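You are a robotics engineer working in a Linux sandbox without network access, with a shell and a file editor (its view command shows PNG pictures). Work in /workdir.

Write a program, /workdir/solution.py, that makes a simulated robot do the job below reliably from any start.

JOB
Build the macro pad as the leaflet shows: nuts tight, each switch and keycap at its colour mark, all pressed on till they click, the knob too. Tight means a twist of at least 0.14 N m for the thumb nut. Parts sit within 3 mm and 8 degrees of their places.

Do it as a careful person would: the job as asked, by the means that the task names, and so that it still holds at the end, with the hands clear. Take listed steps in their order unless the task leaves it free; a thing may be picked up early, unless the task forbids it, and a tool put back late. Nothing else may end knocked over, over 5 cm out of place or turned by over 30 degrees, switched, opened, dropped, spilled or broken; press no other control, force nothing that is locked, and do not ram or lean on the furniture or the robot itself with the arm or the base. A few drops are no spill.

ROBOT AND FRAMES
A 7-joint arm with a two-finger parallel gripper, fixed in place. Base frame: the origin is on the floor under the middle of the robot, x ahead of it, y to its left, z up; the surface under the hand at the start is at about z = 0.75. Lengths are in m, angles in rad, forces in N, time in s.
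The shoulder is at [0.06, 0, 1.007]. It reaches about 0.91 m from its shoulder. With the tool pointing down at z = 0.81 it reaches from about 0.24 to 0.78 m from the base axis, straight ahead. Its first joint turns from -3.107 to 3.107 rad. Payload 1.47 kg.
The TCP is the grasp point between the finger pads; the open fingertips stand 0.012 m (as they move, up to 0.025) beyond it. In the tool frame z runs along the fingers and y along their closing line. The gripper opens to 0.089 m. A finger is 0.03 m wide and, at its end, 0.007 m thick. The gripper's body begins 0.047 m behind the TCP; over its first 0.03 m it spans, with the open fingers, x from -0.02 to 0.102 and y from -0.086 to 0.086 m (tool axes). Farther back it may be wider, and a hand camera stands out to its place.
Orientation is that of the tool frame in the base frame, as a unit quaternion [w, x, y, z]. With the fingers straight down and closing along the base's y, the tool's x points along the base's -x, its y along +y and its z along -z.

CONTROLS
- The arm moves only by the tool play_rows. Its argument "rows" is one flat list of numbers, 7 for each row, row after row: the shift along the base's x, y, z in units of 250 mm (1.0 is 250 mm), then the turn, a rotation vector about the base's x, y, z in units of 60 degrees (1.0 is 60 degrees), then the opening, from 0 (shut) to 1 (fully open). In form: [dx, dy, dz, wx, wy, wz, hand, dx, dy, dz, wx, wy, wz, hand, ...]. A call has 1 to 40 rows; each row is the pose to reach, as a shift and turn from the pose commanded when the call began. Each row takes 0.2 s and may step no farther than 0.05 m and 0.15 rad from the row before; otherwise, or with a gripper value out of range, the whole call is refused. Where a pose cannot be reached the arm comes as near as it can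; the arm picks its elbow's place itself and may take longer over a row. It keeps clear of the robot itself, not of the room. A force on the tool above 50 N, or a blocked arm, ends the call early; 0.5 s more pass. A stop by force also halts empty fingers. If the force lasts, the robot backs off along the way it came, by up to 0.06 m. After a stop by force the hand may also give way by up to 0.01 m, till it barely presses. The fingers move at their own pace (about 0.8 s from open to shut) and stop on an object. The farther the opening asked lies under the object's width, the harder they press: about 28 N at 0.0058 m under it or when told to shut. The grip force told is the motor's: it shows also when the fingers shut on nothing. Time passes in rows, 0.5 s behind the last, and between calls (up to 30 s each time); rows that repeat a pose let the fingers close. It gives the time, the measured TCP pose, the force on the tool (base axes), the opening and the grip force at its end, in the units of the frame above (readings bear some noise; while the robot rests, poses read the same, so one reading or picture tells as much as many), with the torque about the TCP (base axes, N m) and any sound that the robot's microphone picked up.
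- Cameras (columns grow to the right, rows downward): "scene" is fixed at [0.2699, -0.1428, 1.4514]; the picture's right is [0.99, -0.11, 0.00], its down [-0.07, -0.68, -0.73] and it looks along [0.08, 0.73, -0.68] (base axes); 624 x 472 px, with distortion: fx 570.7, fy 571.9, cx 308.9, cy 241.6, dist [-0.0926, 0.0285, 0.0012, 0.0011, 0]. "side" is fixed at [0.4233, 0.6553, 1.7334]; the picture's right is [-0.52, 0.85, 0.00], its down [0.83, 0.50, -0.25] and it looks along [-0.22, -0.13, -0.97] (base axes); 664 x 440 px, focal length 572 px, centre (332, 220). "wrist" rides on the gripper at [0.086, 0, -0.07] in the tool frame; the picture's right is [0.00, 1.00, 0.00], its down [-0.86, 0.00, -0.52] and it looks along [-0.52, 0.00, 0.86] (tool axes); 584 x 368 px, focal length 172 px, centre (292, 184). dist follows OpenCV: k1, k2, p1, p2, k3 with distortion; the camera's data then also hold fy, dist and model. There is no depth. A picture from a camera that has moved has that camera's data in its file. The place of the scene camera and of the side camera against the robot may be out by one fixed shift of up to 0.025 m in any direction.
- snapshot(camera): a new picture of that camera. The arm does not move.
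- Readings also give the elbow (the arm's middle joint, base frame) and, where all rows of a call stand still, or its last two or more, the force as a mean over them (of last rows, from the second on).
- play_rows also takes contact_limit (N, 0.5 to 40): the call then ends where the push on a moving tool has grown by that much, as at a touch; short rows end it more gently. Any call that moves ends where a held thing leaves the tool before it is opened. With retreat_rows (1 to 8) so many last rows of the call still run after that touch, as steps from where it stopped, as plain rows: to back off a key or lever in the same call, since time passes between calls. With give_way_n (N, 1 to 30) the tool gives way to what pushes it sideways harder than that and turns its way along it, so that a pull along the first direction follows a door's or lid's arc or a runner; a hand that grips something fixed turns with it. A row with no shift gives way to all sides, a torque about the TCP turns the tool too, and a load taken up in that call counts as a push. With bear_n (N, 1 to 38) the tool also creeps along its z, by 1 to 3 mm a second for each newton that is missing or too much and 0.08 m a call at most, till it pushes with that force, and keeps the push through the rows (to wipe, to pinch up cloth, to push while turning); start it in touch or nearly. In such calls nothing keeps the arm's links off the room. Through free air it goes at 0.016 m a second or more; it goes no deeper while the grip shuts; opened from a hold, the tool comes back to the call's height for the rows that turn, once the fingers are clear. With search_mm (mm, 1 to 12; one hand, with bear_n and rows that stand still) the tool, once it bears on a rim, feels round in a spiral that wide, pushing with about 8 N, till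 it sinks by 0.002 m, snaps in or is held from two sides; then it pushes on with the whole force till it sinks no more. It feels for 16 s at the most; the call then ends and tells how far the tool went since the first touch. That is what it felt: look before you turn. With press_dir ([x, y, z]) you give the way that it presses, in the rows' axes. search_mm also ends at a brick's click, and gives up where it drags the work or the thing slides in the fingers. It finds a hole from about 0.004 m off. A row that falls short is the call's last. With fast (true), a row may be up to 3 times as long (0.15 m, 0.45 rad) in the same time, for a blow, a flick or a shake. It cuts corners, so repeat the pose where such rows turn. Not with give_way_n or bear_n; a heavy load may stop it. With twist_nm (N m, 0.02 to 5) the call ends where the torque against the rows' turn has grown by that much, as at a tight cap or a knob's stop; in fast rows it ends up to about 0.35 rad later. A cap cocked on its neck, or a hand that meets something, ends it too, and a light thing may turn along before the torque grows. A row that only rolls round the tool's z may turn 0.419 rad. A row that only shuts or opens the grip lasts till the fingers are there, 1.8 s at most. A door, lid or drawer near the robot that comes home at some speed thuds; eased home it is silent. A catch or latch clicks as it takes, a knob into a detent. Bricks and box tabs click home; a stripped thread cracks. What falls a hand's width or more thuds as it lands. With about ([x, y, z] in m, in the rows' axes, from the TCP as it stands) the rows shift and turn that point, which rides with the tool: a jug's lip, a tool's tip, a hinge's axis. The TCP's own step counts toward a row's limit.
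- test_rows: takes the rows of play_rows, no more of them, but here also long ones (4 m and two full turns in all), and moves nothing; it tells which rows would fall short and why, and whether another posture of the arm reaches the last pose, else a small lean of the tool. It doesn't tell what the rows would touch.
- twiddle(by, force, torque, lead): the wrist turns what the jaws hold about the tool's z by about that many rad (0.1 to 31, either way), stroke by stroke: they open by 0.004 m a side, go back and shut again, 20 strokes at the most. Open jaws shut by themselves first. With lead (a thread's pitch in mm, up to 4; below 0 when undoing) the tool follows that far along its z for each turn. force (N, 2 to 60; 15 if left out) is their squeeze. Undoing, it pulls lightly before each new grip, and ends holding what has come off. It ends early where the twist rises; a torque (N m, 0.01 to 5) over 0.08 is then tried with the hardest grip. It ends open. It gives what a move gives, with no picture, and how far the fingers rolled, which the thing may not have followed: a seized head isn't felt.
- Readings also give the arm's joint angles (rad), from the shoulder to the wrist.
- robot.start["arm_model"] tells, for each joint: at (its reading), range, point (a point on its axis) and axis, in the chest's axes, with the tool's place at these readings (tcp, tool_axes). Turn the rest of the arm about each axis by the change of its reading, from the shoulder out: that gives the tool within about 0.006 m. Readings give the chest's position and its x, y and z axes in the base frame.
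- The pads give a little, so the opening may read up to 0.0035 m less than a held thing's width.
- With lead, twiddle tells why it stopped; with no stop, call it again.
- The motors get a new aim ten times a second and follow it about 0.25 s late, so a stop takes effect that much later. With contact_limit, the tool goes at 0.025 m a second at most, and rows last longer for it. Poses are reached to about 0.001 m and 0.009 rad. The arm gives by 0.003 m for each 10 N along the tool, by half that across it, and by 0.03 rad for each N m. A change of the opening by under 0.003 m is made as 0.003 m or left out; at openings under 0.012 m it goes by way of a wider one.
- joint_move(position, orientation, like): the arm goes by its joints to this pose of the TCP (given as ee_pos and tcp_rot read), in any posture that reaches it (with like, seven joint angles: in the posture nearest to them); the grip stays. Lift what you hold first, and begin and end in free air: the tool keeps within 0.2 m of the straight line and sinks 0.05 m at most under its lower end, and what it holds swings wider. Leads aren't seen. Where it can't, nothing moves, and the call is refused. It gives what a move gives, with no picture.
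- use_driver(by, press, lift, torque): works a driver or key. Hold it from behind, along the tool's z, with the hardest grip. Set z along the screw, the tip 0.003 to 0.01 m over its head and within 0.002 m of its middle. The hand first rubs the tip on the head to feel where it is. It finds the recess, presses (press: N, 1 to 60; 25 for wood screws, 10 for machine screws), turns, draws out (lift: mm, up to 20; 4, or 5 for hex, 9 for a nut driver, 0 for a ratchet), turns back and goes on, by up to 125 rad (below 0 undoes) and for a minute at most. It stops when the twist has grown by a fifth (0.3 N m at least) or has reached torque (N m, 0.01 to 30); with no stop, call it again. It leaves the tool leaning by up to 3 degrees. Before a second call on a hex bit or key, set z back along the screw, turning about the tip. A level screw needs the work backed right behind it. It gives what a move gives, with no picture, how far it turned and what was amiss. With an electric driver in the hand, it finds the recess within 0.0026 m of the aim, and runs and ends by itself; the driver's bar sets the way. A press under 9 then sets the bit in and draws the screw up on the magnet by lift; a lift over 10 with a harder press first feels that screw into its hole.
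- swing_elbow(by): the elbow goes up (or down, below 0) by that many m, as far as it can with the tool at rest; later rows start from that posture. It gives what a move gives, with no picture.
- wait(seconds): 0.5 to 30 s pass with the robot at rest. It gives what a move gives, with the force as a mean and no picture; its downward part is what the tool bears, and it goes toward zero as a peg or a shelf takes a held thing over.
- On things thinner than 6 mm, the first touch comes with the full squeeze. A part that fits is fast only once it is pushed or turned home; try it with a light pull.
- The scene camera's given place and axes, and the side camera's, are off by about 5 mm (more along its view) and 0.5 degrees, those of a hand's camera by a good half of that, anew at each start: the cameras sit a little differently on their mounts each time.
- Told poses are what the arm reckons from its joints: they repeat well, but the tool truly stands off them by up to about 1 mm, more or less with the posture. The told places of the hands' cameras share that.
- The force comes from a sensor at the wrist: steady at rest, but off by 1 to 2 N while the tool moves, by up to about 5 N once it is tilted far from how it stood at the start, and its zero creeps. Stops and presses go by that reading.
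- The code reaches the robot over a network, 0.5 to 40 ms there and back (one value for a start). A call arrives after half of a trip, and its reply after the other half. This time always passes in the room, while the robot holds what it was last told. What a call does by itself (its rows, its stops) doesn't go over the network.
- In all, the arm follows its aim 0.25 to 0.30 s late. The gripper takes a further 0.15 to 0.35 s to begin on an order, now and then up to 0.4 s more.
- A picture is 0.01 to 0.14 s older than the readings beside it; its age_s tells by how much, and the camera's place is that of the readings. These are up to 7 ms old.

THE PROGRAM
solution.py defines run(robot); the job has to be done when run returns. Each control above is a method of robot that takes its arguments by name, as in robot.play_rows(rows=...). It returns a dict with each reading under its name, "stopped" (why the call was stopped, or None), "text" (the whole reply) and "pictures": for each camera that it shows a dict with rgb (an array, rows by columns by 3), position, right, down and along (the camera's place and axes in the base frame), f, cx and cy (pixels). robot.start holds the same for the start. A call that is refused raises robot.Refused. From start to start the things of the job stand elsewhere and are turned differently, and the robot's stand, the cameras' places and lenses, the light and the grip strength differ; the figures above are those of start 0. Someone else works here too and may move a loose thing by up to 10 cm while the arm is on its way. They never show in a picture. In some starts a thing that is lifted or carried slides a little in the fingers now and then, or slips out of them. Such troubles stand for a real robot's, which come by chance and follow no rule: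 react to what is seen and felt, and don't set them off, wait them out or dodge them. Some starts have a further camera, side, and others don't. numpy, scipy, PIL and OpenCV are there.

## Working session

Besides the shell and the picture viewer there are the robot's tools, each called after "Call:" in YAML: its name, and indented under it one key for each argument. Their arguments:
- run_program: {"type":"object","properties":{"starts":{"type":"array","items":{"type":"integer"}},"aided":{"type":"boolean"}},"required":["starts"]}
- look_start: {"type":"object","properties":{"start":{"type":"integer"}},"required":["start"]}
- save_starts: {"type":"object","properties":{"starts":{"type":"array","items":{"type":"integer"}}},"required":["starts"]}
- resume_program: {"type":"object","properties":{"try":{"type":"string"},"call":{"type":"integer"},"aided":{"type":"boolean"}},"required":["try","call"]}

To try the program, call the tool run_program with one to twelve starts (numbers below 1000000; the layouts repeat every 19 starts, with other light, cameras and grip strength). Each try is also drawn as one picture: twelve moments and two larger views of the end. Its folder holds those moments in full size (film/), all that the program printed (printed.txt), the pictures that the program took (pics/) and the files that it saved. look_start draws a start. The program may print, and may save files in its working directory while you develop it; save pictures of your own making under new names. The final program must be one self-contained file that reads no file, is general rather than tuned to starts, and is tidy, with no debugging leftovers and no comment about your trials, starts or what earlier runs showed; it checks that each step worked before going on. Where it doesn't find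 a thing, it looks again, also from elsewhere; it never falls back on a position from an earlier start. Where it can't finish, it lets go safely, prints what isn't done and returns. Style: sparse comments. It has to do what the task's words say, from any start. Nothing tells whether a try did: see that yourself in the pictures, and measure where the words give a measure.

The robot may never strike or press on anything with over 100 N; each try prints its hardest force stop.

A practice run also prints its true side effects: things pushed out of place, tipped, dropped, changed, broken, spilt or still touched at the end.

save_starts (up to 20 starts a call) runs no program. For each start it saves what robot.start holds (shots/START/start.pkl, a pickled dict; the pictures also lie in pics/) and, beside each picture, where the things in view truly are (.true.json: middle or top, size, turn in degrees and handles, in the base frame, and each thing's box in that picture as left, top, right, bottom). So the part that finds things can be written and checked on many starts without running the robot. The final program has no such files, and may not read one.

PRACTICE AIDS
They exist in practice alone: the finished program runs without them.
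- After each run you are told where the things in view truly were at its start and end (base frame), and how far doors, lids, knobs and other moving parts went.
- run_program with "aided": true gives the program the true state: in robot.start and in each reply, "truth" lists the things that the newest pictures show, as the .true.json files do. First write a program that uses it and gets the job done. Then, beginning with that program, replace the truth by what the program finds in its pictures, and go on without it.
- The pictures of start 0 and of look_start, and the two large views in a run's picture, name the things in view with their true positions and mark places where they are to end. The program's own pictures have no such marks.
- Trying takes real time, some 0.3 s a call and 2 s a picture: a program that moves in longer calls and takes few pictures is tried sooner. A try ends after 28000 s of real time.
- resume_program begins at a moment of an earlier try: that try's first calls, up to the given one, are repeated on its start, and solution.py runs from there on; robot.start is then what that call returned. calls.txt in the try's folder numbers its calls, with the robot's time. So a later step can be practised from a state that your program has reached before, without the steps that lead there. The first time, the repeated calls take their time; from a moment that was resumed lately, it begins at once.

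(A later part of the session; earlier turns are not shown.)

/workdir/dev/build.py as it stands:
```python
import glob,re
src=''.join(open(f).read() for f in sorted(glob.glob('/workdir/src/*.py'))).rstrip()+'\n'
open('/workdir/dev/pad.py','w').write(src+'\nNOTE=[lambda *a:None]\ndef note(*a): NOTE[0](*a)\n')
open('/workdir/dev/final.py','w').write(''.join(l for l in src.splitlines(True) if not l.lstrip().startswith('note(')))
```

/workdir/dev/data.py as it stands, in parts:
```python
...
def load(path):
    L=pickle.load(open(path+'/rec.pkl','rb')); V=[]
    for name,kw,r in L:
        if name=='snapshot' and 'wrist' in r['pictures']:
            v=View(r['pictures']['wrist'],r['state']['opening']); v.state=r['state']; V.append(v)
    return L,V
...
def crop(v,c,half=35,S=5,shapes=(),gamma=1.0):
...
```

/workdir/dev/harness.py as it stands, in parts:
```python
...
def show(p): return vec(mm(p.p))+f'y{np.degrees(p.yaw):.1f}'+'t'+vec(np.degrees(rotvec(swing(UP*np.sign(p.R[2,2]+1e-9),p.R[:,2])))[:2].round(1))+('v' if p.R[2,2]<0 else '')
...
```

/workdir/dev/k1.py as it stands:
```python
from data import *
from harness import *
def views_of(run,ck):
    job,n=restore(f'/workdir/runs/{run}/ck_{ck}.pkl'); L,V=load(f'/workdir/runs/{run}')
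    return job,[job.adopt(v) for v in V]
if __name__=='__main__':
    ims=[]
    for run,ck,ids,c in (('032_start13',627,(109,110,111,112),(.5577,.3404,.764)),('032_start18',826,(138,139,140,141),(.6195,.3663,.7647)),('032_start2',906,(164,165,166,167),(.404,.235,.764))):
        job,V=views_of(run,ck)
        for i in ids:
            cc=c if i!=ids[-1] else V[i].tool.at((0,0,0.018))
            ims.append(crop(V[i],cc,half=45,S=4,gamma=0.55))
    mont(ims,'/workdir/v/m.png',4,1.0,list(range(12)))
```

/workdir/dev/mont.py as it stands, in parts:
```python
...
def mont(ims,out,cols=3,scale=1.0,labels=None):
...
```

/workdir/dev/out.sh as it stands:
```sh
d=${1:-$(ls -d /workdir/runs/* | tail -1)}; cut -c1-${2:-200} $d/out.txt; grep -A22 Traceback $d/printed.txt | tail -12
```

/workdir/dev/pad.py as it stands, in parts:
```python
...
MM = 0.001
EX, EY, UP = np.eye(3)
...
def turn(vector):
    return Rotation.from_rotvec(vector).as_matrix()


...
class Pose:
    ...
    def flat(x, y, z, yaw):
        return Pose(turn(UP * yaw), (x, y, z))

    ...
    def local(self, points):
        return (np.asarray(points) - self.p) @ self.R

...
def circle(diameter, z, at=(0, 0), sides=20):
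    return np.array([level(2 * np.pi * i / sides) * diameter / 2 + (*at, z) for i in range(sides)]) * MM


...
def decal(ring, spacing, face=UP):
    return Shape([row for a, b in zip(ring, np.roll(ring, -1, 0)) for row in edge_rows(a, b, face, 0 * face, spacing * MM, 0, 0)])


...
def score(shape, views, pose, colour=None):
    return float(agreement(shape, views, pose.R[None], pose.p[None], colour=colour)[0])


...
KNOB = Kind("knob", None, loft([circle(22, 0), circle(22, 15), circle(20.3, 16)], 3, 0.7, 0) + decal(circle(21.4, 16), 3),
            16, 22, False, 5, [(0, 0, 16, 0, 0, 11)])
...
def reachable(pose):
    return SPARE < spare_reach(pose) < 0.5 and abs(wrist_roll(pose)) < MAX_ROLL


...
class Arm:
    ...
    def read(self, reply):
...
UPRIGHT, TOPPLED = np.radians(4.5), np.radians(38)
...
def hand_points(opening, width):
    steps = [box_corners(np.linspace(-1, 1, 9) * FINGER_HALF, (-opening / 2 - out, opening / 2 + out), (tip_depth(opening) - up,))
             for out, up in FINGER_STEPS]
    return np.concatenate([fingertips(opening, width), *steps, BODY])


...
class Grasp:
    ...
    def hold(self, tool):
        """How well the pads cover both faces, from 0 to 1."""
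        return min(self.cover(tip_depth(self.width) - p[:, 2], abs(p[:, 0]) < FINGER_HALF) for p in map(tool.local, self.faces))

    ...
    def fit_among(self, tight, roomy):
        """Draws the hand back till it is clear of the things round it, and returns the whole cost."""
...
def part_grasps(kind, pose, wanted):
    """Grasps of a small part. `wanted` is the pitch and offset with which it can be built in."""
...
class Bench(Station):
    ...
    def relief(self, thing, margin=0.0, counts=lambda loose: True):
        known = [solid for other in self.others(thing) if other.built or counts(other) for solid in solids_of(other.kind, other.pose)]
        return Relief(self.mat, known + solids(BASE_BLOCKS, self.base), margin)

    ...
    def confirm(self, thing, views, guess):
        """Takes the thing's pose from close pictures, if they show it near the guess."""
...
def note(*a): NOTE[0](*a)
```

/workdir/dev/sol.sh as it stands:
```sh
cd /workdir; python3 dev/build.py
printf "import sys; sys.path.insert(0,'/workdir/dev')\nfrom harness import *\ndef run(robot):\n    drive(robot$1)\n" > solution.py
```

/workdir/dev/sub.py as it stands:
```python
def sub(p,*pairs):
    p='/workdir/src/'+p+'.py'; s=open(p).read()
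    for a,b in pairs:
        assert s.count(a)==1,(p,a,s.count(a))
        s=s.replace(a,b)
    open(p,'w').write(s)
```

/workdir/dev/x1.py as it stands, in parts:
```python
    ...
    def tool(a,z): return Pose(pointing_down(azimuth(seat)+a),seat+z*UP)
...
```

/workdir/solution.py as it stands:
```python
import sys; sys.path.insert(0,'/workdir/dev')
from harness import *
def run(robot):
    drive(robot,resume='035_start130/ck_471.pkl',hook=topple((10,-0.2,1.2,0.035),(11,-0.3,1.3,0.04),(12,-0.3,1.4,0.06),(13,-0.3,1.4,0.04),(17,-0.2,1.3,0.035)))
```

```bash
cd /workdir; bash dev/out.sh runs/038_start130 130 | grep -v "hover\|touched\| pad \|twisted" | cut -c1-125
```

```text
476/2 confirm purple switch 0.78 [264.9 442.9 761.9]y44.8t[0 0]
476/2 grasp False 8.00 0.39 15.5m 25.5m [0 0 23.2]y90.0t[0 0]v
481/3 gripped 15.7m 24.00 [-0.1 0.1 0.7] 0.2m
DROPPED purple switch [265.2 442.3 764.5]y-24.8t[62.2 -28.6]
495/5 confirm red keycap 0.89 [145.6 422.6 761.1]y52.3t[0 0]
495/5 grasp False 8.00 0.58 17.5m 27.5m [0 0 20.6]y90.0t[0 0]v
501/6 gripped 18.3m 25.40 [-0.2 0 0.5] -0.1m
DROPPED red keycap [145.7 423.1 765.3]y-11.4t[72.7 -14.8]
  #509 play_rows [0.1417, 0.4038, 0.888] F [-0.6, 1.0, -0.1] o 0.0496 out of reach, approached as far as the arm can: row 3 (
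515/8 confirm orange keycap 0.86 [275.1 287.8 760.7]y52.5t[0 0]
515/8 grasp False 8.00 0.58 17.5m 27.5m [0 -0 20.6]y90.0t[0 0]v
524/9 gripped 18.3m 24.90 [0 0.3 0.6] 0.2m
  #526 play_rows [0.2643, 0.2719, 0.8371] F [-1.0, 1.0, 0.0] o 0.0183 out of reach, approached as far as the arm can: row 22 
  #527 play_rows [0.2645, 0.2722, 0.8374] F [-0.9, 1.2, -0.1] o 0.0183 out of reach, approached as far as the arm can: row 1 
  #528 play_rows [0.2645, 0.2722, 0.8374] F [-0.9, 1.2, -0.1] o 0.0496 heard: thud
DROPPED orange keycap [273.9 289.9 765.4]y-28.1t[63.8 -34]
534/11 confirm yellow keycap 0.81 [162.1 372.6 760.9]y76.4t[0 0]
534/11 grasp False 8.00 0.58 17.5m 27.5m [0 0 20.6]y90.0t[0 0]v
540/12 gripped 18.3m 25.20 [-0.2 0.2 0.4] -0.3m
  #545 play_rows [0.1567, 0.3535, 0.7991] F [-0.5, 1.2, 0.1] o 0.0505 heard: thud
DROPPED yellow keycap [162 372.8 764.9]y-15.5t[77.3 -21.4]
  #548 play_rows [0.1582, 0.3538, 0.9145] F [-0.7, 1.2, 0.1] o 0.0505 out of reach, approached as far as the arm can: row 4 (
  #550 play_rows [0.1594, 0.3533, 0.923] F [-0.9, 0.6, -0.2] o 0.0505 out of reach, approached as far as the arm can: row 1 (
  #551 play_rows [0.1633, 0.3529, 0.922] F [-0.9, 1.1, 0.2] o 0.0505 out of reach, approached as far as the arm can: row 1 (r
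  #553 play_rows [0.1639, 0.3524, 0.929] F [-1.1, 1.0, -0.2] o 0.0505 out of reach, approached as far as the arm can: row 1 (
557/14 confirm knob 0.61 [479.1 304.7 762.8]y0.0t[0 0]
557/14 grasp True -0.40 0.50 22.0m 32.0m [0 5 24.9]y90.0t[-11.5 0]v
565/15 gripped 21.5m 24.80 [-0.1 0.5 0.8] 0.5m
DROPPED knob [478.1 304.5 766.8]y-54.0t[50.5 -69.6]
CK 572
-- purple switch call 572 119s
582/17 confirm purple switch 12.4m [272.3 440.6 765.1]y14.0t[0 0]
582/17 search purple switch [237.9 428.5 763.3]y94.6t[7 -88]v
586/19 confirm purple switch 0.59 [238.6 428.5 763.7]y96.1t[-9 83.5]
586/19 grasp False 8.36 0.67 15.7m 25.7m [-0.3 16.7 9.8]y-90.0t[-84 -1.2]v
592/20 gripped 15.7m 25.30 [-0.2 0.2 1] 0.3m
595/21 in hand 0.50 [-0.1 0 -0.1]y-0.0t[-0 -0]
595/21 set down [242.5 414.1 780.6]y66.2t[57.7 -25.4]v
-- purple switch call 601 157s
608/23 confirm purple switch 0.75 [245.4 422.1 763.5]y65.7t[0 0]
608/23 grasp True 0.15 0.39 15.5m 25.5m [0 -5 23.2]y90.0t[0 0]v
613/24 gripped 15.9m 25.10 [0 0 0.9] 0.2m
618/25 in hand 0.53 [-0.1 0 -0.1]y0.0t[-0 -0]
624/25 search -0.1m [0.5 -1.5 -7.7]mm False stopped in row 10: it sank and bears again, or is held from two sides;
625/25 bear -0.4m False
634/25 press 16 [-3.5 -5.7 15.9] True -0.4m
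634/25 BUILT purple switch
-- red keycap call 634 230s
639/27 confirm red keycap 44.5m [145 414.7 759.2]y45.0t[0 0]
639/27 search red keycap [257.5 563.3 788.7]y128.9t[-31.8 35.3]
643/29 confirm red keycap 0.30 [252.4 557.9 786.1]y-43.4t[60.8 -59.7]
643/29 search red keycap [134.3 387.3 760.2]y-22.5t[61.5 -26]
647/31 confirm red keycap 0.65 [133.8 387.6 757.9]y155.4t[65.6 -29.6]v
647/31 no grasp
651/33 confirm yellow keycap 96.5m [151.7 373.5 763.6]y134.3t[-62.6 64.2]
651/33 search yellow keycap [439.1 460.1 758.2]y143.9t[-2.3 8]
655/35 confirm yellow keycap 70.7m [432.6 453.4 757.9]y44.9t[0 0]
655/35 search yellow keycap [373 447.5 793.1]y91.3t[-12.7 49.7]
659/37 confirm yellow keycap 60.5m [362.5 448.7 782.5]y49.0t[0 0]
680/47 search yellow keycap [395 452 790]y28.0t[0 0]
684/49 confirm yellow keycap 0.16 [393.4 452.2 790.2]y4.1t[0 0]
684/49 search yellow keycap [252.8 594.6 791.1]y72.7t[0 0]
688/51 confirm yellow keycap 0.21 [247.7 595.8 798.1]y-94.3t[-3.3 -80.3]
709/61 search yellow keycap [244.1 589.7 795.9]y134.7t[-23.7 20.8]
716/63 confirm yellow keycap 0.37 [251.9 596.8 793.4]y72.4t[0 0]
737/73 search yellow keycap [253 595.6 790.2]y-4.7t[0 0]
741/75 confirm yellow keycap 0.25 [253 596.5 791]y37.1t[0 0]
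741/75 search yellow keycap [285.5 523.2 785.3]y135.0t[-62.5 63]
745/77 confirm yellow keycap 0.25 [284 523.5 783.1]y134.0t[-58.8 61.5]
745/77 search yellow keycap [394.8 451.8 790.6]y-11.3t[0 0]
749/79 confirm yellow keycap 0.24 [395.7 452.1 790.9]y71.8t[0 0]
STUCK the yellow keycap isn't found
end 750 347s
```

```bash
cd /workdir/dev; cat > y1.py <<'E'
from k1 import *
job,V=views_of('038_start130',634)
th=job.things[11]
print(job.confirm(th,[V[29],V[30]],Pose.flat(.134,.387,.76,0)),show(th.pose),job.mat.local(th.pose.p))
ims=[crop(V[i],th.pose.p,half=40,S=5,gamma=0.6,shapes=[(th.kind.shape,th.pose)]*k) for k in (0,1) for i in (29,30)]
mont(ims,'/workdir/v/m.png',4,0.8,list(range(4)))
T,Rm=job.relief(th,0.0012),job.relief(th,0.0035)
for g in sorted(part_grasps(th.kind,th.pose,(0,0.005)),key=lambda g:g.cost)[:10]:
    h=hand_points(g.width+0.006,g.width)
    print(f'{g.cost:.1f} w{g.width*1000:.1f} hold{g.hold(g.tool):.2f} gap{T.gap(g.tool.at(h))*1000:.1f}',reachable(g.tool),show(g.tool),[len(f) for f in g.faces],g.fit_among(T,Rm))
E
python3 y1.py
```

```text
True [133.7 387.6 758]y155.2t[65.5 -29.6]v [ 0.02 -0.14  0.  ]
8.4 w17.9 hold0.75 gap-15.7 True [137.1 394.9 775.6]y65.2t[0 0]v [21, 21] inf
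8.7 w17.9 hold0.72 gap-15.7 True [135.9 392.2 777.6]y65.2t[7.8 -3.6]v [21, 21] inf
9.0 w17.9 hold0.72 gap-16.0 True [134.6 389.3 779.1]y65.2t[15.6 -7.2]v [21, 21] inf
9.4 w17.9 hold0.71 gap-16.6 True [132.6 385 780]y65.2t[26 -12]v [21, 21] inf
11.2 w17.9 hold0.79 gap-15.7 False [133.8 387.6 775.6]y-114.8t[0 0]v [21, 21] inf
11.2 w17.9 hold0.79 gap-15.7 True [133.8 387.6 775.6]y65.2t[0 0]v [21, 21] inf
11.3 w17.9 hold0.79 gap-15.7 False [135.9 392.1 775.6]y-114.8t[0 0]v [21, 21] inf
11.3 w17.9 hold0.79 gap-15.7 True [131.7 383.1 775.6]y65.2t[0 0]v [21, 21] inf
11.4 w17.9 hold0.75 gap-15.7 False [137.1 394.9 775.6]y-114.8t[0 0]v [21, 21] inf
11.4 w17.9 hold0.79 gap-15.7 False [130.4 380.3 775.6]y-114.8t[0 0]v [21, 21] inf
```

View /workdir/v/m.png

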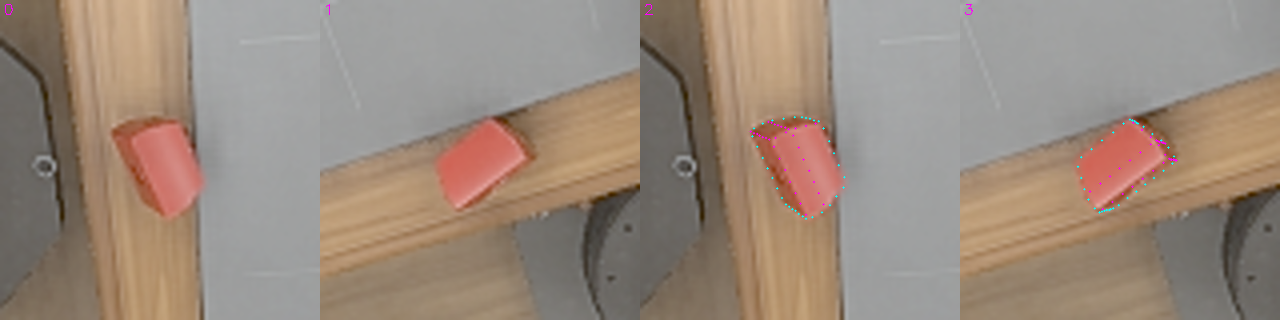

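```bash
cd /workdir; cat > dev/sl.py <<'E'
import glob,re,sys,numpy as np
for d in sorted(glob.glob('/workdir/runs/0[3-9]*_*')):
    try: L=open(d+'/out.txt').read().splitlines()
    except: continue
    for i,l in enumerate(L):
        m=re.search(r'SLIPPED \[(\S+) (\S+) (\S+)\]',l)
        if m:
            p=np.array(list(map(float,m.groups()))); name=L[i+1][3:].split(' call')[0] if i+1<len(L) else ''
            c=None
            for k in L[i+1:]:
                mm=re.search(r'confirm [a-z ]+ (0\.[5-9]\d|0\.4[5-9]) \[(\S+) (\S+) (\S+)\]y\S*t(\[.*)',k)
                if mm: c=np.array(list(map(float,mm.groups()[1:4]))); break
            if c is not None and not any(w in name for w in ('board','spacer','plate')): print(d[-12:],name,p,'moved',np.linalg.norm((c-p)[:2]).round(),c[2],mm.group(5))
E
python3 dev/sl.py
```

```text
033_start103 thumb nut [640.1 -54.9 760.2] moved 1.0 760.3 [0 0]
033_start103 thumb nut [633.5  34.7 760.2] moved 57.0 759.9 [0 0]
033_start103 yellow switch [626.7  92.  762.6] moved 16.0 763.7 [0 0]
034_start114 thumb nut [466.7 408.9 760.7] moved 9.0 762.0 [0 0]
034_start114 thumb nut [512.6 398.1 760.7] moved 8.0 761.5 [0 0]
034_start114 thumb nut [505.5 396.9 760.7] moved 6.0 761.2 [0 0]
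034_start114 blue switch [371.3 406.5 763.1] moved 0.0 763.7 [0 0]
034_start118 red keycap [373.  459.9 760.8] moved 34.0 760.9 [0 0]
034_start118 yellow keycap [343.2 311.9 760.8] moved 10.0 760.9 [0 0]
035_start121 orange keycap [412.1 301.5 761.3] moved 39.0 761.1 [1.4 1.5]v
035_start121 knob [515.3 185.6 763.9] moved 2.0 763.1 [0 0]
035_start128 thumb nut [478.8 302.7 760.5] moved 30.0 761.1 [0 0]
```

```bash
cd /workdir; tail -2 runs/038_start130/calls.txt; cat >> dev/harness.py <<'E'
def only(*keep):
    def hook(job): job.things=[t for i,t in enumerate(job.things) if t.built or i in keep]
    return hook
E
bash dev/sol.sh ",resume='038_start130/ck_634.pkl',hook=only(11,14,15,16,17)"; sed -i 's/only(11,14,15,16,17)/lambda j:(only(11,14,15,16,17)(j),j.things.sort(key=lambda t:(not t.built,t.kind.name not in ("red keycap","knob")))),until=13/' solution.py; cat solution.py
```

```text
748 1210.7 s snapshot
749 1212.7 s play_rows
import sys; sys.path.insert(0,'/workdir/dev')
from harness import *
def run(robot):
    drive(robot,resume='038_start130/ck_634.pkl',hook=lambda j:(only(11,14,15,16,17)(j),j.things.sort(key=lambda t:(not t.built,t.kind.name not in ("red keycap","knob")))),until=13)
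```

Call:
resume_program:
  try: "038_start130"
  call: 634

```text
start 130: the program ran to its end; ended at 1418 s after 209 calls; force stops 0; side effects: macro cap yellow on the floor; picture: runs/039_start130/film.png
truly, at the start (base frame, m): circuit board middle [0.111, 0.779, 0.771], turned 104.0 degrees; spacer frame middle [0.013, 0.578, 0.766], turned -45.0 degrees; switch plate middle [0.078, 0.63, 0.765], turned 140.0 degrees; thumb nut middle [0.5, 0.411, 0.76], turned 41.0 degrees; thumb nut middle [0.479, 0.355, 0.761], turned -45.0 degrees; red key switch middle [0.301, 0.407, 0.764], turned -45.0 degrees; orange key switch middle [0.177, 0.524, 0.764], turned -20.0 degrees; yellow key switch middle [0.412, 0.377, 0.764], turned 178.0 degrees; green key switch middle [0.203, 0.456, 0.764], turned 170.0 degrees; blue key switch middle [0.336, 0.371, 0.764], turned -45.0 degrees; purple key switch middle [0.265, 0.442, 0.764], turned -45.0 degrees; red keycap middle [0.146, 0.421, 0.761], turned 52.0 degrees; orange keycap middle [0.275, 0.286, 0.761], turned 143.0 degrees; yellow keycap middle [0.162, 0.371, 0.761], turned 76.0 degrees; green keycap middle [0.319, 0.302, 0.761], turned 28.0 degrees; blue keycap middle [0.103, 0.436, 0.761], turned 47.0 degrees
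truly, at the end (base frame, m): circuit board middle [0.318, 0.518, 0.779], turned -46.0 degrees; spacer frame middle [0.319, 0.517, 0.774], turned -46.0 degrees; switch plate middle [0.318, 0.518, 0.776], turned -46.0 degrees; thumb nut middle [0.253, 0.595, 0.783], turned 95.0 degrees; thumb nut middle [0.394, 0.45, 0.783], turned 10.0 degrees; orange key switch middle [0.283, 0.553, 0.78], turned 134.0 degrees; yellow key switch middle [0.299, 0.537, 0.78], turned -46.0 degrees; green key switch middle [0.315, 0.521, 0.78], turned -46.0 degrees; blue key switch middle [0.33, 0.505, 0.78], turned -47.0 degrees; purple key switch middle [0.346, 0.488, 0.78], turned -136.0 degrees; red keycap middle [0.268, 0.569, 0.79], turned 134.0 degrees; orange keycap middle [0.161, 0.14, 0.051], turned -178.0 degrees; yellow keycap middle [0.155, 0.319, 0.005], turned -128.0 degrees; green keycap middle [0.32, 0.303, 0.761], turned 28.0 degrees; blue keycap middle [0.103, 0.437, 0.761], turned 47.0 degrees; purple keycap middle [0.198, 0.322, 0.759], turned 134.0 degrees
```

```bash
cd /workdir; bash dev/out.sh runs/039_start130 130 | grep -v "touched\| pad \|twisted" | cut -c1-125
```

```text
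-- red keycap call 634 0s
639/2 confirm red keycap 33.8m [145.1 414.7 759.6]y45.2t[0 0]
639/2 search red keycap [262.1 564.1 787.7]y-60.7t[-9.2 -4.8]v
643/4 confirm red keycap 0.51 [266.9 569.7 777.8]y44.5t[0 0]
643/4 search red keycap [133.8 386.1 757.1]y-24.3t[61.9 -27.9]
647/6 confirm red keycap 0.64 [133.8 387.4 757.5]y155.4t[65.5 -29.7]v
647/6 grasp False 8.35 0.54 17.7m 27.7m [0.3 24.6 0.5]y90.0t[72.1 -1]
650/7 hover 0.66 [-0.1 0 0.1]y-0.0t[0 0]
653/7 gripped 18.0m 24.70 [-0.2 0.6 1.4] -0.4m
656/8 in hand 0.74 [0.2 -0.1 0.3]y0.0t[0 -0]
656/8 set down [158.6 408.1 782.8]y76.4t[61.3 -14.8]v
-- red keycap call 662 34s
  #665 play_rows [0.1196, 0.37, 0.8289] F [-0.2, 0.5, 0.7] o 0.0505 out of reach, approached as far as the arm can: row 14 (r
666/10 confirm red keycap 0.89 [160.9 418.3 760.9]y-13.4t[0 0]
666/10 grasp True 0.15 0.58 17.5m 27.5m [0 -5 20.6]y90.0t[0 0]v
  #667 play_rows [0.1197, 0.3698, 0.8289] F [-0.3, 0.5, 1.0] o 0.0505 out of reach, approached as far as the arm can: row 1 (
672/11 hover 0.85 [-0.2 -0.2 0]y0.2t[0 0]
675/11 gripped 18.3m 24.90 [0 0.7 1] -0.2m
680/12 in hand 0.87 [-1.4 -0.1 -1.2]y0.0t[0 0]
686/12 search 0.0m [1.8 -2.1 -6.1]mm True stopped in row 10: it sank and bears again, or is held from two sides;
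688/12 BUILT red keycap
-- knob call 688 69s
692/14 confirm knob 0.20 [471.6 301.4 768.5]y-48.7t[55.5 -45.7]
692/14 search knob [459.2 289.2 764.1]y0.0t[0 0]
696/16 confirm knob 0.65 [459.2 289.4 764.2]y0.0t[0 0]
696/16 grasp True 0.0m 0.63 22.0m 32.0m [0 0 22.3]y90.0t[0 0]v
699/17 hover 0.61 [-0.1 -0.6 0]y0.0t[0 0]
701/17 gripped 21.5m 24.00 [0.2 0.7 1.2] 0.1m
706/18 in hand 0.65 [-0.3 0 -0.6]y-0.0t[-0 -0]
712/18 search 3.1m [0.1 0.9 -7.4]mm False 
713/18 bear 2.8m False
720/18 press 16 [-1.9 -3.6 15.8] False 6.3m
721/18 press 23 [-4.5 -6.2 22.7] False -1.1m
722/18 press 28 [-5.6 -8.5 29.3] False -2.1m
723/18 press 34 [-7.1 -9.4 34.4] False -2.3m
-- knob call 723 151s
729/20 confirm knob 0.17 [374.9 464.3 788.9]y-29.3t[-78.1 43.9]v
729/20 search knob [366.6 447.8 786.3]y0.0t[0 0]
733/22 confirm knob 0.65 [366.4 447.7 786.3]y0.0t[0 0]
733/22 grasp True 0.0m 0.42 22.0m 32.0m [-0 0 27.2]y105.0t[0 0]v
735/23 hover 0.65 [-0.1 0.2 0]y0.0t[0 0]
738/23 gripped 22.0m 24.60 [0.2 0.6 1.3] 0.3m
743/24 in hand 0.70 [0.3 0 0.3]y0.0t[-0 0]
749/24 search 3.6m [3.5 -0.7 -6.9]mm False 
750/24 bear 3.5m False
754/25 in hand 0.61 [-3.3 0.1 -2.9]y0.0t[-0 0]
756/26 in hand 0.58 [0 0 -0.1]y0.0t[-0 0]
756/26 set down [326.8 420.8 788.2]y57.6t[0.1 -0]v
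-- knob call 762 233s
766/28 confirm knob 0.63 [326.1 421.3 764.9]y0.0t[0 0]
766/28 grasp True 0.0m 0.62 21.9m 31.9m [0 0 22.3]y60.0t[0 0]v
769/29 hover 0.63 [-0.4 -0.6 0]y0.0t[0 0]
771/29 gripped 22.0m 24.90 [-0.2 1 1.2] -0.3m
776/30 in hand 0.65 [0 0 -0]y-0.0t[0 0]
780/30 search 2.8m [-0.4 3.4 -7.7]mm False 
781/30 bear 2.6m False
790/30 press 16 [-0.3 -1.1 17.2] False 2.6m
791/30 press 23 [-0.2 -2.3 22.9] False 2.9m
792/30 press 28 [2.8 0.2 27.5] False 2.9m
793/30 press 34 [3.8 0.3 33.3] False 2.5m
-- knob call 793 308s
799/32 confirm knob 0.33 [361.1 479.4 787.2]y0.0t[0 0]
799/32 search knob [361.7 479.4 788.5]y30.1t[76.3 44]
803/34 confirm knob 0.50 [361 480.5 789.2]y25.2t[-70.3 -40.9]v
803/34 grasp False 8.24 0.71 21.9m 31.9m [10.6 18.4 4.8]y60.0t[70.4 -40.6]
806/35 hover 0.35 [0.4 0.1 1.7]y0.0t[-0 -0]
808/35 gripped 22.0m 24.90 [0.2 0.7 0.9] -0.1m
811/36 in hand 0.33 [0.1 -0 0]y-0.0t[0 -0]
811/36 set down [310.8 413 784.4]y58.7t[53.9 -32.7]v
-- knob call 817 327s
824/38 confirm knob 0.64 [316.7 422.4 763.8]y0.0t[0 0]
824/38 grasp True 0.0m 0.63 22.0m 32.0m [0 0 22.3]y90.0t[0 0]v
827/39 hover 0.59 [0.3 -0.3 0]y0.0t[0 0]
829/39 gripped 22.0m 25.00 [0.4 0.9 0.9] 0.5m
834/40 in hand 0.57 [-0.5 0 -0.6]y-0.0t[-0 -0]
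840/40 search -1.3m [-1.3 -1.1 -11.8]mm True stopped in row 10: it sank and bears again, or is held from two sides;
842/40 BUILT knob
ALL DONE
end 843 347s
```

```bash
cd /workdir/dev; cat > y1.py <<'E'
from k1 import *
job,V=views_of('039_start130',688)
ims=[crop(V[i],c,half=32,S=5,gamma=0.8) for i,c in ((14,(.459,.289,.766)),(15,(.459,.289,.766)),(20,(.366,.448,.786)),(21,(.366,.448,.786)),(26,(.326,.421,.765)),(27,(.326,.421,.765)),(36,(.3167,.4224,.765)),(37,(.3167,.4224,.765)))]
mont(ims,'/workdir/v/m.png',4,0.8,list(range(8)))
E
python3 y1.py; sed -n 1,150p ../src/c_fit.py
```

```text
# ---------------------------------------------------------------- fitting edge models to pictures

class Shape:
    """Points along a solid's edges, with the edge direction and the two faces that meet there.
    Outline points weigh 1, creases `crease`; `rim` marks the outline of the coloured body."""

    FIELDS = ("points", "along", "face_a", "face_b", "length", "crease", "rim")

    def __init__(self, rows):
        self.rows = rows
        for name, column in zip(self.FIELDS, zip(*rows)):
            setattr(self, name, np.array(column, np.float32))
        self.depth_a = (self.points * self.face_a).sum(1)
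        self.depth_b = (self.points * self.face_b).sum(1)

    def __add__(self, other):
        return Shape(self.rows + other.rows)

    def lowered(self, by):
        return Shape([(row[0] - by * UP, *row[1:]) for row in self.rows])

    def crosswise(self):
        return Shape([row for row in self.rows if abs(row[1][0]) < 0.7])

    def seen(self, view, R, p):
        """For a batch of poses: pixel, image normal and weight of each point, and whether it is outline."""
        R, p = np.asarray(R, np.float32), np.asarray(p, np.float32)
        offset = p - view.camera.p.astype(np.float32)
        eye = -np.einsum("hji,hj->hi", R, offset)
        a, b = eye @ self.face_a.T > self.depth_a, eye @ self.face_b.T > self.depth_b
        camera = view.camera.R.astype(np.float32)
        into = (camera.T @ R).transpose(1, 0, 2)
        X = into @ self.points.T + (offset @ camera).T[..., None]
        T = into @ self.along.T
        depth = np.maximum(X[2], 0.01)
        x, y = X[0] / depth, X[1] / depth
        tx, ty = T[0] - x * T[2], T[1] - y * T[2]
        size = np.sqrt(tx * tx + ty * ty) + 1e-6
        uv = np.stack([x, y], -1) * np.float32(view.f[0]) + view.centre.astype(np.float32)
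        outline = a ^ b
        weight = (outline + (a & b) * self.crease) * self.length * np.minimum(size, 1) * (X[2] > 0.02)
        return uv, np.stack([ty / size, -tx / size], -1), weight, outline


def edge_rows(start, end, face_a, face_b, spacing, crease, rim):
    length = np.linalg.norm(end - start)
    n = max(1, round(length / spacing))
    return [(start + (end - start) * (i + 0.5) / n, (end - start) / length, face_a, face_b, length / n / MM, crease, rim) for i in range(n)]


def rect(x, y, z, at=(0, 0)):
    return (np.array([(-x, -y, 2 * z), (x, -y, 2 * z), (x, y, 2 * z), (-x, y, 2 * z)]) / 2 + (*at, 0)) * MM


def circle(diameter, z, at=(0, 0), sides=20):
    return np.array([level(2 * np.pi * i / sides) * diameter / 2 + (*at, z) for i in range(sides)]) * MM


def cross(length, width, z):
    arm = np.array([(length, -width, 2 * z), (length, width, 2 * z), (width, width, 2 * z)]) / 2 * MM
    return np.concatenate([arm @ turn(UP * np.pi / 2 * i).T for i in range(4)])


def loft(rings, spacing, crease=0.0, rim=0.0, hole=False, foot=True):
    """A solid (or a hole) through level rings, from the bottom up."""
    spacing, k, rows = spacing * MM, len(rings[0]), []
    walls = [unit(np.cross(np.roll(low, -1, 0) - low, high - low)) * (-1 if hole else 1) for low, high in zip(rings, rings[1:])]
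    faces = [np.tile(-UP, (k, 1))] + walls + [np.tile(UP, (k, 1))]
    for j, ring in enumerate(rings):
        for i in range(k):
            if j or foot:
                rows += edge_rows(ring[i], ring[(i + 1) % k], faces[j][i], faces[j + 1][i], spacing, crease, rim)
            if j and not hole and rings[j][0, 2] - rings[j - 1][0, 2] > 2.5 * MM:
                rows += edge_rows(rings[j - 1][i], ring[i], faces[j][i - 1], faces[j][i], spacing, crease * (k == 4) / 2, rim)
    return Shape(rows)


def decal(ring, spacing, face=UP):
    return Shape([row for a, b in zip(ring, np.roll(ring, -1, 0)) for row in edge_rows(a, b, face, 0 * face, spacing * MM, 0, 0)])


CHANNELS = np.array([(0.33, 0.34, 0.33), (0.6, -0.6, 0), (0.35, 0.35, -0.7)], np.float32)
FAINT = 0.02


def gradients(view, blur):
    image = cv2.GaussianBlur(view.rgb @ CHANNELS.T, (0, 0), blur)
    gx, gy = (cv2.Sobel(image, -1, *order, ksize=1, scale=0.5) for order in ((1, 0), (0, 1)))
    return gx, gy, cv2.GaussianBlur(image[..., 0], (0, 0), 5)[..., None] + 30


def edge_field(view, blur):
    """Edge direction (as a double angle), its length rising to 1 with the contrast."""
    if ("field", blur) not in view.cache:
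        gx, gy, light = gradients(view, max(0.7, blur * 0.6))
        tensor = np.dstack([(gx * gx).sum(2), (gy * gy).sum(2), (gx * gy).sum(2)]) / light ** 2
        xx, yy, xy = cv2.GaussianBlur(tensor, (0, 0), blur * 0.7).transpose(2, 0, 1)
        power = xx + yy
        peak = cv2.dilate(power, np.ones((2 * int(blur + 1) + 1,) * 2))
        view.cache["field", blur] = np.dstack([xx - yy, 2 * xy]) / (np.sqrt(power * peak) + (FAINT / blur) ** 2)[..., None]
    return view.cache["field", blur]


def agreement(shape, views, R, p, blur=1.0, colour=None):
    """How well each pose of a batch explains the pictures: about 0 for chance, near 1 for a fit."""
    total, weights, wanted = np.zeros((3, len(p)))
    tint, rims = np.zeros((2, len(p)))
    for view in views:
        uv, normal, weight, outline = shape.seen(view, R, p)
        wanted += weight.sum(1)
        weight = weight * lookup(view.free, uv)
        field = lookup(edge_field(view, blur), uv)
        nx, ny = normal[..., 0], normal[..., 1]
        total += (weight * (field[..., 0] * (nx * nx - ny * ny) + field[..., 1] * 2 * nx * ny)).sum(1)
        weights += weight.sum(1)
        if colour:
            outward = uv - view.project(p)[:, None].astype(np.float32)
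            step = normal * (np.sign((outward * normal).sum(-1)) * (1.2 + 0.6 * blur))[..., None]
            share, rim = colour_share(view, colour), weight * outline * shape.rim
            tint += (rim * (lookup(share, uv - step) - lookup(share, uv + step))).sum(1)
            rims += rim.sum(1)
    cover = np.minimum(1, weights / np.maximum(0.3 * wanted, 1e-6))
    edges = total / np.maximum(weights, 1e-6)
    return cover * ((edges + tint / np.maximum(rims, 1e-6)) / 2 if colour else edges)


def score(shape, views, pose, colour=None):
    return float(agreement(shape, views, pose.R[None], pose.p[None], colour=colour)[0])


def evolve(shape, views, R, p, spread, colour=None, allowed=None, axes=np.eye(3), rounds=8, keep=24, brood=10):
    """Random search from the given poses. `spread` is the first step along and about `axes`."""
    rng = np.random.default_rng(0)
    for i in range(rounds + 1):
        blur = 2.0 if i < rounds / 2 else 1.0
        scores = np.concatenate([agreement(shape, views, R[j:j + 500], p[j:j + 500], blur, colour) for j in range(0, len(p), 500)])
        if allowed:
            scores = scores - allowed(R, p)
        best = np.argsort(-scores)[:keep if i < rounds - 2 else keep // 3]
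        if i == rounds:
            return [Pose(R[j], p[j]) for j in best]
        R, p = np.repeat(R[best], brood, 0), np.repeat(p[best], brood, 0)
        steps = rng.normal(size=(len(p), 6)) * spread * 0.8 ** i * rng.uniform(0.2, 1, (len(p), 1))
        steps[::brood] = 0
        R, p = turn(steps[:, 3:] @ axes.T) @ R, p + steps[:, :3] @ axes.T


def edge_offsets(shape, view, pose, reach):
    """For each visible model point: where it is, its image normal, how far off the picture's edge lies, and a weight."""
    uv, normal, weight, _ = (a[0] for a in shape.seen(view, pose.R[None], pose.p[None]))
```

View /workdir/v/m.png

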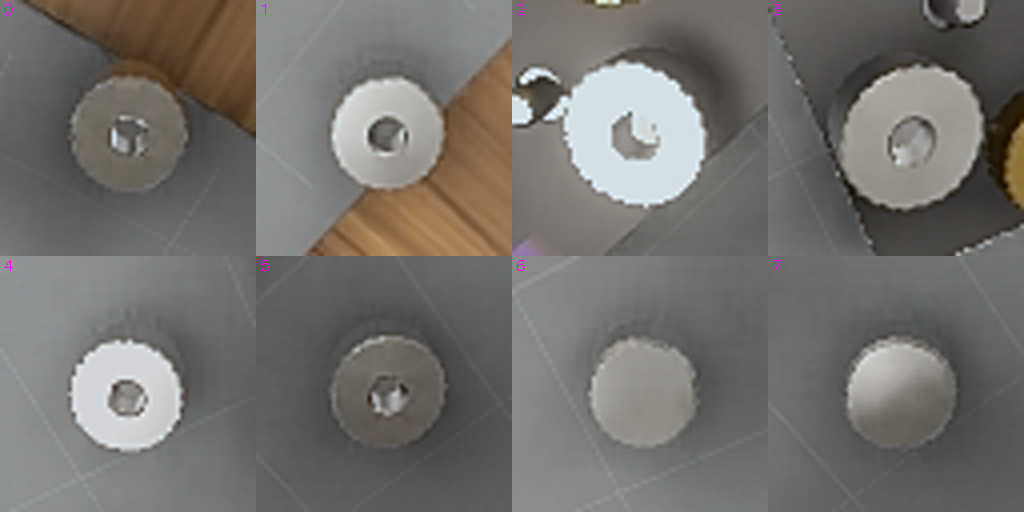

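```bash
cd /workdir; python3 - <<'E'
import sys; sys.path.insert(0,'dev')
from sub import sub
sub('e_parts',
('''            16, 22, False, 5, [(0, 0, 16, 0, 0, 11)])
''','''            16, 22, False, 5, [(0, 0, 16, 0, 0, 11)])
BORE = decal(circle(7.3, 8, sides=12), 2)
'''))
sub('h_bench',
('''            if not kind.square and pose.tilt < 0.3 and''','''            # a knob on its top shows its bore; one on its side looks the same from either end
            if kind is KNOB and (score(BORE, views, pose) > 0.35 if pose.tilt < TOPPLED else pose.R[:, 2] @ (thing.pose or guess).R[:, 2] < 0):
                pose = Pose(pose.R @ turn(EX * np.pi), pose.p)
            if not kind.square and pose.tilt < 0.3 and'''),
('''            note("confirm", kind.name, merit, pose)
            if merit < 0.45 or''','''            note("confirm", kind.name, merit, pose, *[score(BORE, views, pose)] * (kind is KNOB))
            if merit < 0.45 or'''))
E
python3 dev/build.py; cd dev; cat > y5.py <<'E'
from k1 import *
import glob,re
for d in sorted(glob.glob('/workdir/runs/03[459]_*')):
    L=open(d+'/out.txt').read().splitlines(); run=d.split('/')[-1]
    hits=[re.match(r'\d+/(\d+) confirm knob (0\.[5-9]\d) \[(\S+) (\S+) (\S+)\]y\S+t\[0 0\]',l) for l in L]; hits=[h for h in hits if h]
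    if not hits: continue
    ck=sorted(glob.glob(d+'/ck_*'))[0].split('_')[-1][:-4]
    job,V=views_of(run,ck)
    print(run,[round(score(BORE,V[int(h.group(1))-2:int(h.group(1))],Pose.flat(*[float(h.group(i))*MM for i in (3,4,5)],0)),2) for h in hits])
E
python3 y5.py
```

```text
034_start114 [0.01, -0.01]
034_start115 [-0.0, -0.0]
034_start118 [-0.01]
034_start119 [-0.01]
034_start120 [-0.03]
035_start117 [-0.0]
035_start121 [-0.01, -0.01]
035_start124 [-0.02, 0.01]
035_start129 [0.0, 0.0]
035_start130 [-0.01]
039_start130 [0.4, 0.46, 0.56, 0.01]
```

```bash
cd /workdir; sed -i 's/score(BORE, views, pose) > 0.35/score(BORE, views, pose) > 0.2/' src/h_bench.py; bash dev/sol.sh ",resume='039_start130/ck_688.pkl',until=13"
```

```text
(no output)
```

Call:
resume_program:
  try: "039_start130"
  call: 688

```text
start 130: the program ran to its end; ended at 1373 s after 147 calls; force stops 0; side effects: macro cap yellow on the floor; picture: runs/040_start130/film.png
truly, at the start (base frame, m): circuit board middle [0.111, 0.779, 0.771], turned 104.0 degrees; spacer frame middle [0.013, 0.578, 0.766], turned -45.0 degrees; switch plate middle [0.078, 0.63, 0.765], turned 140.0 degrees; thumb nut middle [0.5, 0.411, 0.76], turned 41.0 degrees; thumb nut middle [0.479, 0.355, 0.761], turned -45.0 degrees; red key switch middle [0.301, 0.407, 0.764], turned -45.0 degrees; orange key switch middle [0.177, 0.524, 0.764], turned -20.0 degrees; yellow key switch middle [0.412, 0.377, 0.764], turned 178.0 degrees; green key switch middle [0.203, 0.456, 0.764], turned 170.0 degrees; blue key switch middle [0.336, 0.371, 0.764], turned -45.0 degrees; purple key switch middle [0.265, 0.442, 0.764], turned -45.0 degrees; red keycap middle [0.146, 0.421, 0.761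], turned 52.0 degrees; orange keycap middle [0.275, 0.286, 0.761], turned 143.0 degrees; yellow keycap middle [0.162, 0.371, 0.761], turned 76.0 degrees; green keycap middle [0.319, 0.302, 0.761], turned 28.0 degrees; blue keycap middle [0.103, 0.436, 0.761], turned 47.0 degrees
truly, at the end (base frame, m): circuit board middle [0.318, 0.517, 0.779], turned -46.0 degrees; spacer frame middle [0.319, 0.516, 0.774], turned -46.0 degrees; switch plate middle [0.318, 0.517, 0.776], turned -46.0 degrees; thumb nut middle [0.253, 0.594, 0.783], turned 95.0 degrees; thumb nut middle [0.395, 0.45, 0.783], turned 10.0 degrees; orange key switch middle [0.283, 0.553, 0.78], turned 134.0 degrees; yellow key switch middle [0.299, 0.537, 0.78], turned -46.0 degrees; green key switch middle [0.315, 0.521, 0.78], turned -46.0 degrees; blue key switch middle [0.33, 0.504, 0.78], turned -46.0 degrees; purple key switch middle [0.346, 0.488, 0.78], turned -136.0 degrees; red keycap middle [0.268, 0.569, 0.79], turned 134.0 degrees; yellow keycap middle [0.155, 0.319, 0.005], turned -128.0 degrees; green keycap middle [0.319, 0.302, 0.761], turned 28.0 degrees; blue keycap middle [0.103, 0.437, 0.761], turned 47.0 degrees; purple keycap middle [0.203, 0.325, 0.761], turned 105.0 degrees; volume knob middle [0.368, 0.466, 0.788], turned -54.0 degrees
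truly, parts that move: second alt key slides from 0 (shut) to 3 (open) mm: -0 at the start, -0 to -0 on the way, -0 at the end; menu key slides from 0 (shut) to 3 (open) mm: -0 at the start, -0 to -0 on the way, -0 at the end; fn key slides from 0 (shut) to 3 (open) mm: -0 at the start, -0 to -0 on the way, -0 at the end; microphone turns from 0 (shut) to -45 (open) degrees: -0 at the start, -0 to -0 on the way, -0 at the end; forward arrow key slides from 0 (shut) to 3 (open) mm: -0 at the start, -0 to -0 on the way, -0 at the end; down arrow key slides from 0 (shut) to 3 (open) mm: -0 at the start, -0 to -0 on the way, -0 at the end; back arrow key slides from 0 (shut) to 3 (open) mm: -0 at the start, -0 to -0 on the way, -0 at the end
```

```bash
cd /workdir; bash dev/out.sh runs/040_start130 130 | grep -v "touched\| pad \|twisted" | cut -c1-125; grep -h "out of reach" runs/039_start130/*.txt | head -3; python3 - <<'E'
import pickle
L=pickle.load(open('/workdir/runs/039_start130/rec.pkl','rb'))
print(type(L),len(L))
E
cat dev/rec.py
```

```text
-- knob call 688 0s
692/2 confirm knob 0.11 [469.1 306.7 761]y0.0t[0 0] -20.2m
692/2 search knob [458.9 288.9 763.2]y0.0t[0 0]
696/4 confirm knob 0.63 [459.2 289.4 764.6]y0.0t[0 0] 0.42
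696/4 grasp False 8.24 0.71 22.0m 32.0m [8 0 -17.8]y0.0t[0 0]
699/5 hover 0.55 [1 0.3 0]y0.0t[0 0]
701/5 gripped 21.5m 24.80 [0.1 0.8 1.5] -0.4m
704/6 in hand 0.66 [-0.1 -0.1 -0.2]y0.0t[-0 0]
704/6 set down [429.6 311.7 783.1]y40.2t[40.6 -48.2]v
-- knob call 710 25s
717/8 confirm knob 0.36 [436.4 312.3 771.2]y123.1t[47.8 -72.7]v 0.0m
717/8 search knob [394.1 415.6 774.5]y-121.6t[-28.9 -28.2]
  #718 play_rows [0.3692, 0.2996, 0.8637] F [0.3, 0.9, 0.6] o 0.0499 out of reach, approached as far as the arm can: row 2 (r
724/10 confirm knob 0.27 [393.1 416.2 767.6]y-151.5t[61.8 48.9]v 0.79
724/10 search knob [434.4 316.7 766]y120.1t[-48.4 73.4]
728/12 confirm knob 0.35 [436.6 312.1 769.3]y-58.3t[-46.4 75.3]v 0.57
749/22 search knob [435.9 314.8 762.6]y0.0t[0 0]
753/24 confirm knob 0.43 [432 314.8 765.9]y-61.1t[45.8 -62.3] 0.0m
753/24 search knob [442.5 548.8 761.2]y119.9t[-29.4 29.4]
757/26 confirm knob 0.35 [445.8 552.6 761.4]y-30.1t[71.3 -41.3] 0.83
757/26 search knob [370.8 156 765.7]y-17.9t[42.3 -42.5]
761/28 confirm knob 0.39 [362.2 155.2 762.1]y-28.7t[48.2 -46.6] 0.71
761/28 search knob [435.7 578.8 767.9]y-176.9t[-66.2 -22.2]
768/30 confirm knob 0.32 [432.7 575.4 761.4]y-28.2t[60.6 -52.8] 0.66
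789/40 search knob [433.7 315.6 766.4]y-59.6t[46.6 -75]
793/42 confirm knob 0.47 [432.9 315.6 765.9]y-60.9t[48.5 -69] 0.0m
793/42 grasp False 8.24 0.88 21.8m 31.8m [-11.5 -10.8 6.5]y-136.8t[-57.7 61.4]
796/43 hover 0.41 [-0.2 0.1 1]y0.0t[0 0]
799/43 gripped 21.5m 24.90 [-0.1 0.5 1.1] 0.3m
802/44 in hand 0.45 [0.4 -0.1 0.4]y0.0t[-0 0]
802/44 set down [430.3 312.3 780.8]y40.2t[40.6 -48.2]v
-- knob call 808 116s
  #811 play_rows [0.3994, 0.3346, 0.8281] F [0.2, 0.8, 0.9] o 0.0496 out of reach, approached as far as the arm can: row 14 (
812/46 confirm knob 0.63 [434.3 315.2 762.1]y0.0t[0 0] 27.3m
812/46 grasp True 0.0m 0.63 22.0m 32.0m [0 0 22.3]y90.0t[0 0]v
818/47 hover 0.63 [-0.3 -0.3 0]y0.0t[0 0]
820/47 gripped 22.0m 24.60 [0.3 1 1.1] 0.2m
825/48 in hand 0.57 [-0.5 0.1 -0.5]y-0.0t[-0 0]
831/48 search -2.5m [-0.3 -1.1 -13.1]mm True stopped in row 10: it sank and bears again, or is held from two sides;
834/48 BUILT knob
ALL DONE
end 835 156s
  #665 play_rows [0.1196, 0.37, 0.8289] F [-0.2, 0.5, 0.7] o 0.0505 out of reach, approached as far as the arm can: row 14 (row 14: the arm would meet the robot's body; short by 0.004 m and 0.105 ra
  #667 play_rows [0.1197, 0.3698, 0.8289] F [-0.3, 0.5, 1.0] o 0.0505 out of reach, approached as far as the arm can: row 1 (row 1: the arm would meet the robot's body; short by 0.027 m and 0.0 rad)
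<class 'list'> 210
import pickle,sys,time,numpy as np
class Rec:
    """dev wrapper: records every call"""
    def __init__(s,robot):
        s.r=robot; s.start=robot.start; s.Refused=robot.Refused; s.log=[('start',{},robot.start)]; s.n=0; s.pics=0; s.last=robot.start
    def __getattr__(s,name):
        if name.startswith('__'): raise AttributeError(name)
        def f(**kw):
            s.n+=1
            r=getattr(s.r,name)(**kw)
            if name=='snapshot': r['state']={k:v for k,v in s.last.items() if k not in('pictures','truth')}; s.pics+=1
            elif 'ee_pos' in r: s.last=r
            s.log.append((name,{k:v for k,v in kw.items() if k!='rows'},r))
            if name!='snapshot' and 'ee_pos' in r:
                std=('time','ee_pos','tcp_rot','contact_force','torque','opening','gripper_force','joint','elbow','chest','mean force','truth','heard: snap','the tool went')
                extra=[l[:130] for l in r['text'].split('\n') if not l.startswith(std) and not any(w in l for w in('force on the tool changed','torque grew','it sank and'))]
                if extra: print(f"  #{s.n} {name}",r['ee_pos'],'F',r['contact_force'],'o',r['opening'],' | '.join(extra),flush=True)
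            return r
        return f
    def save(s): pickle.dump(s.log,open('rec.pkl','wb'))
```

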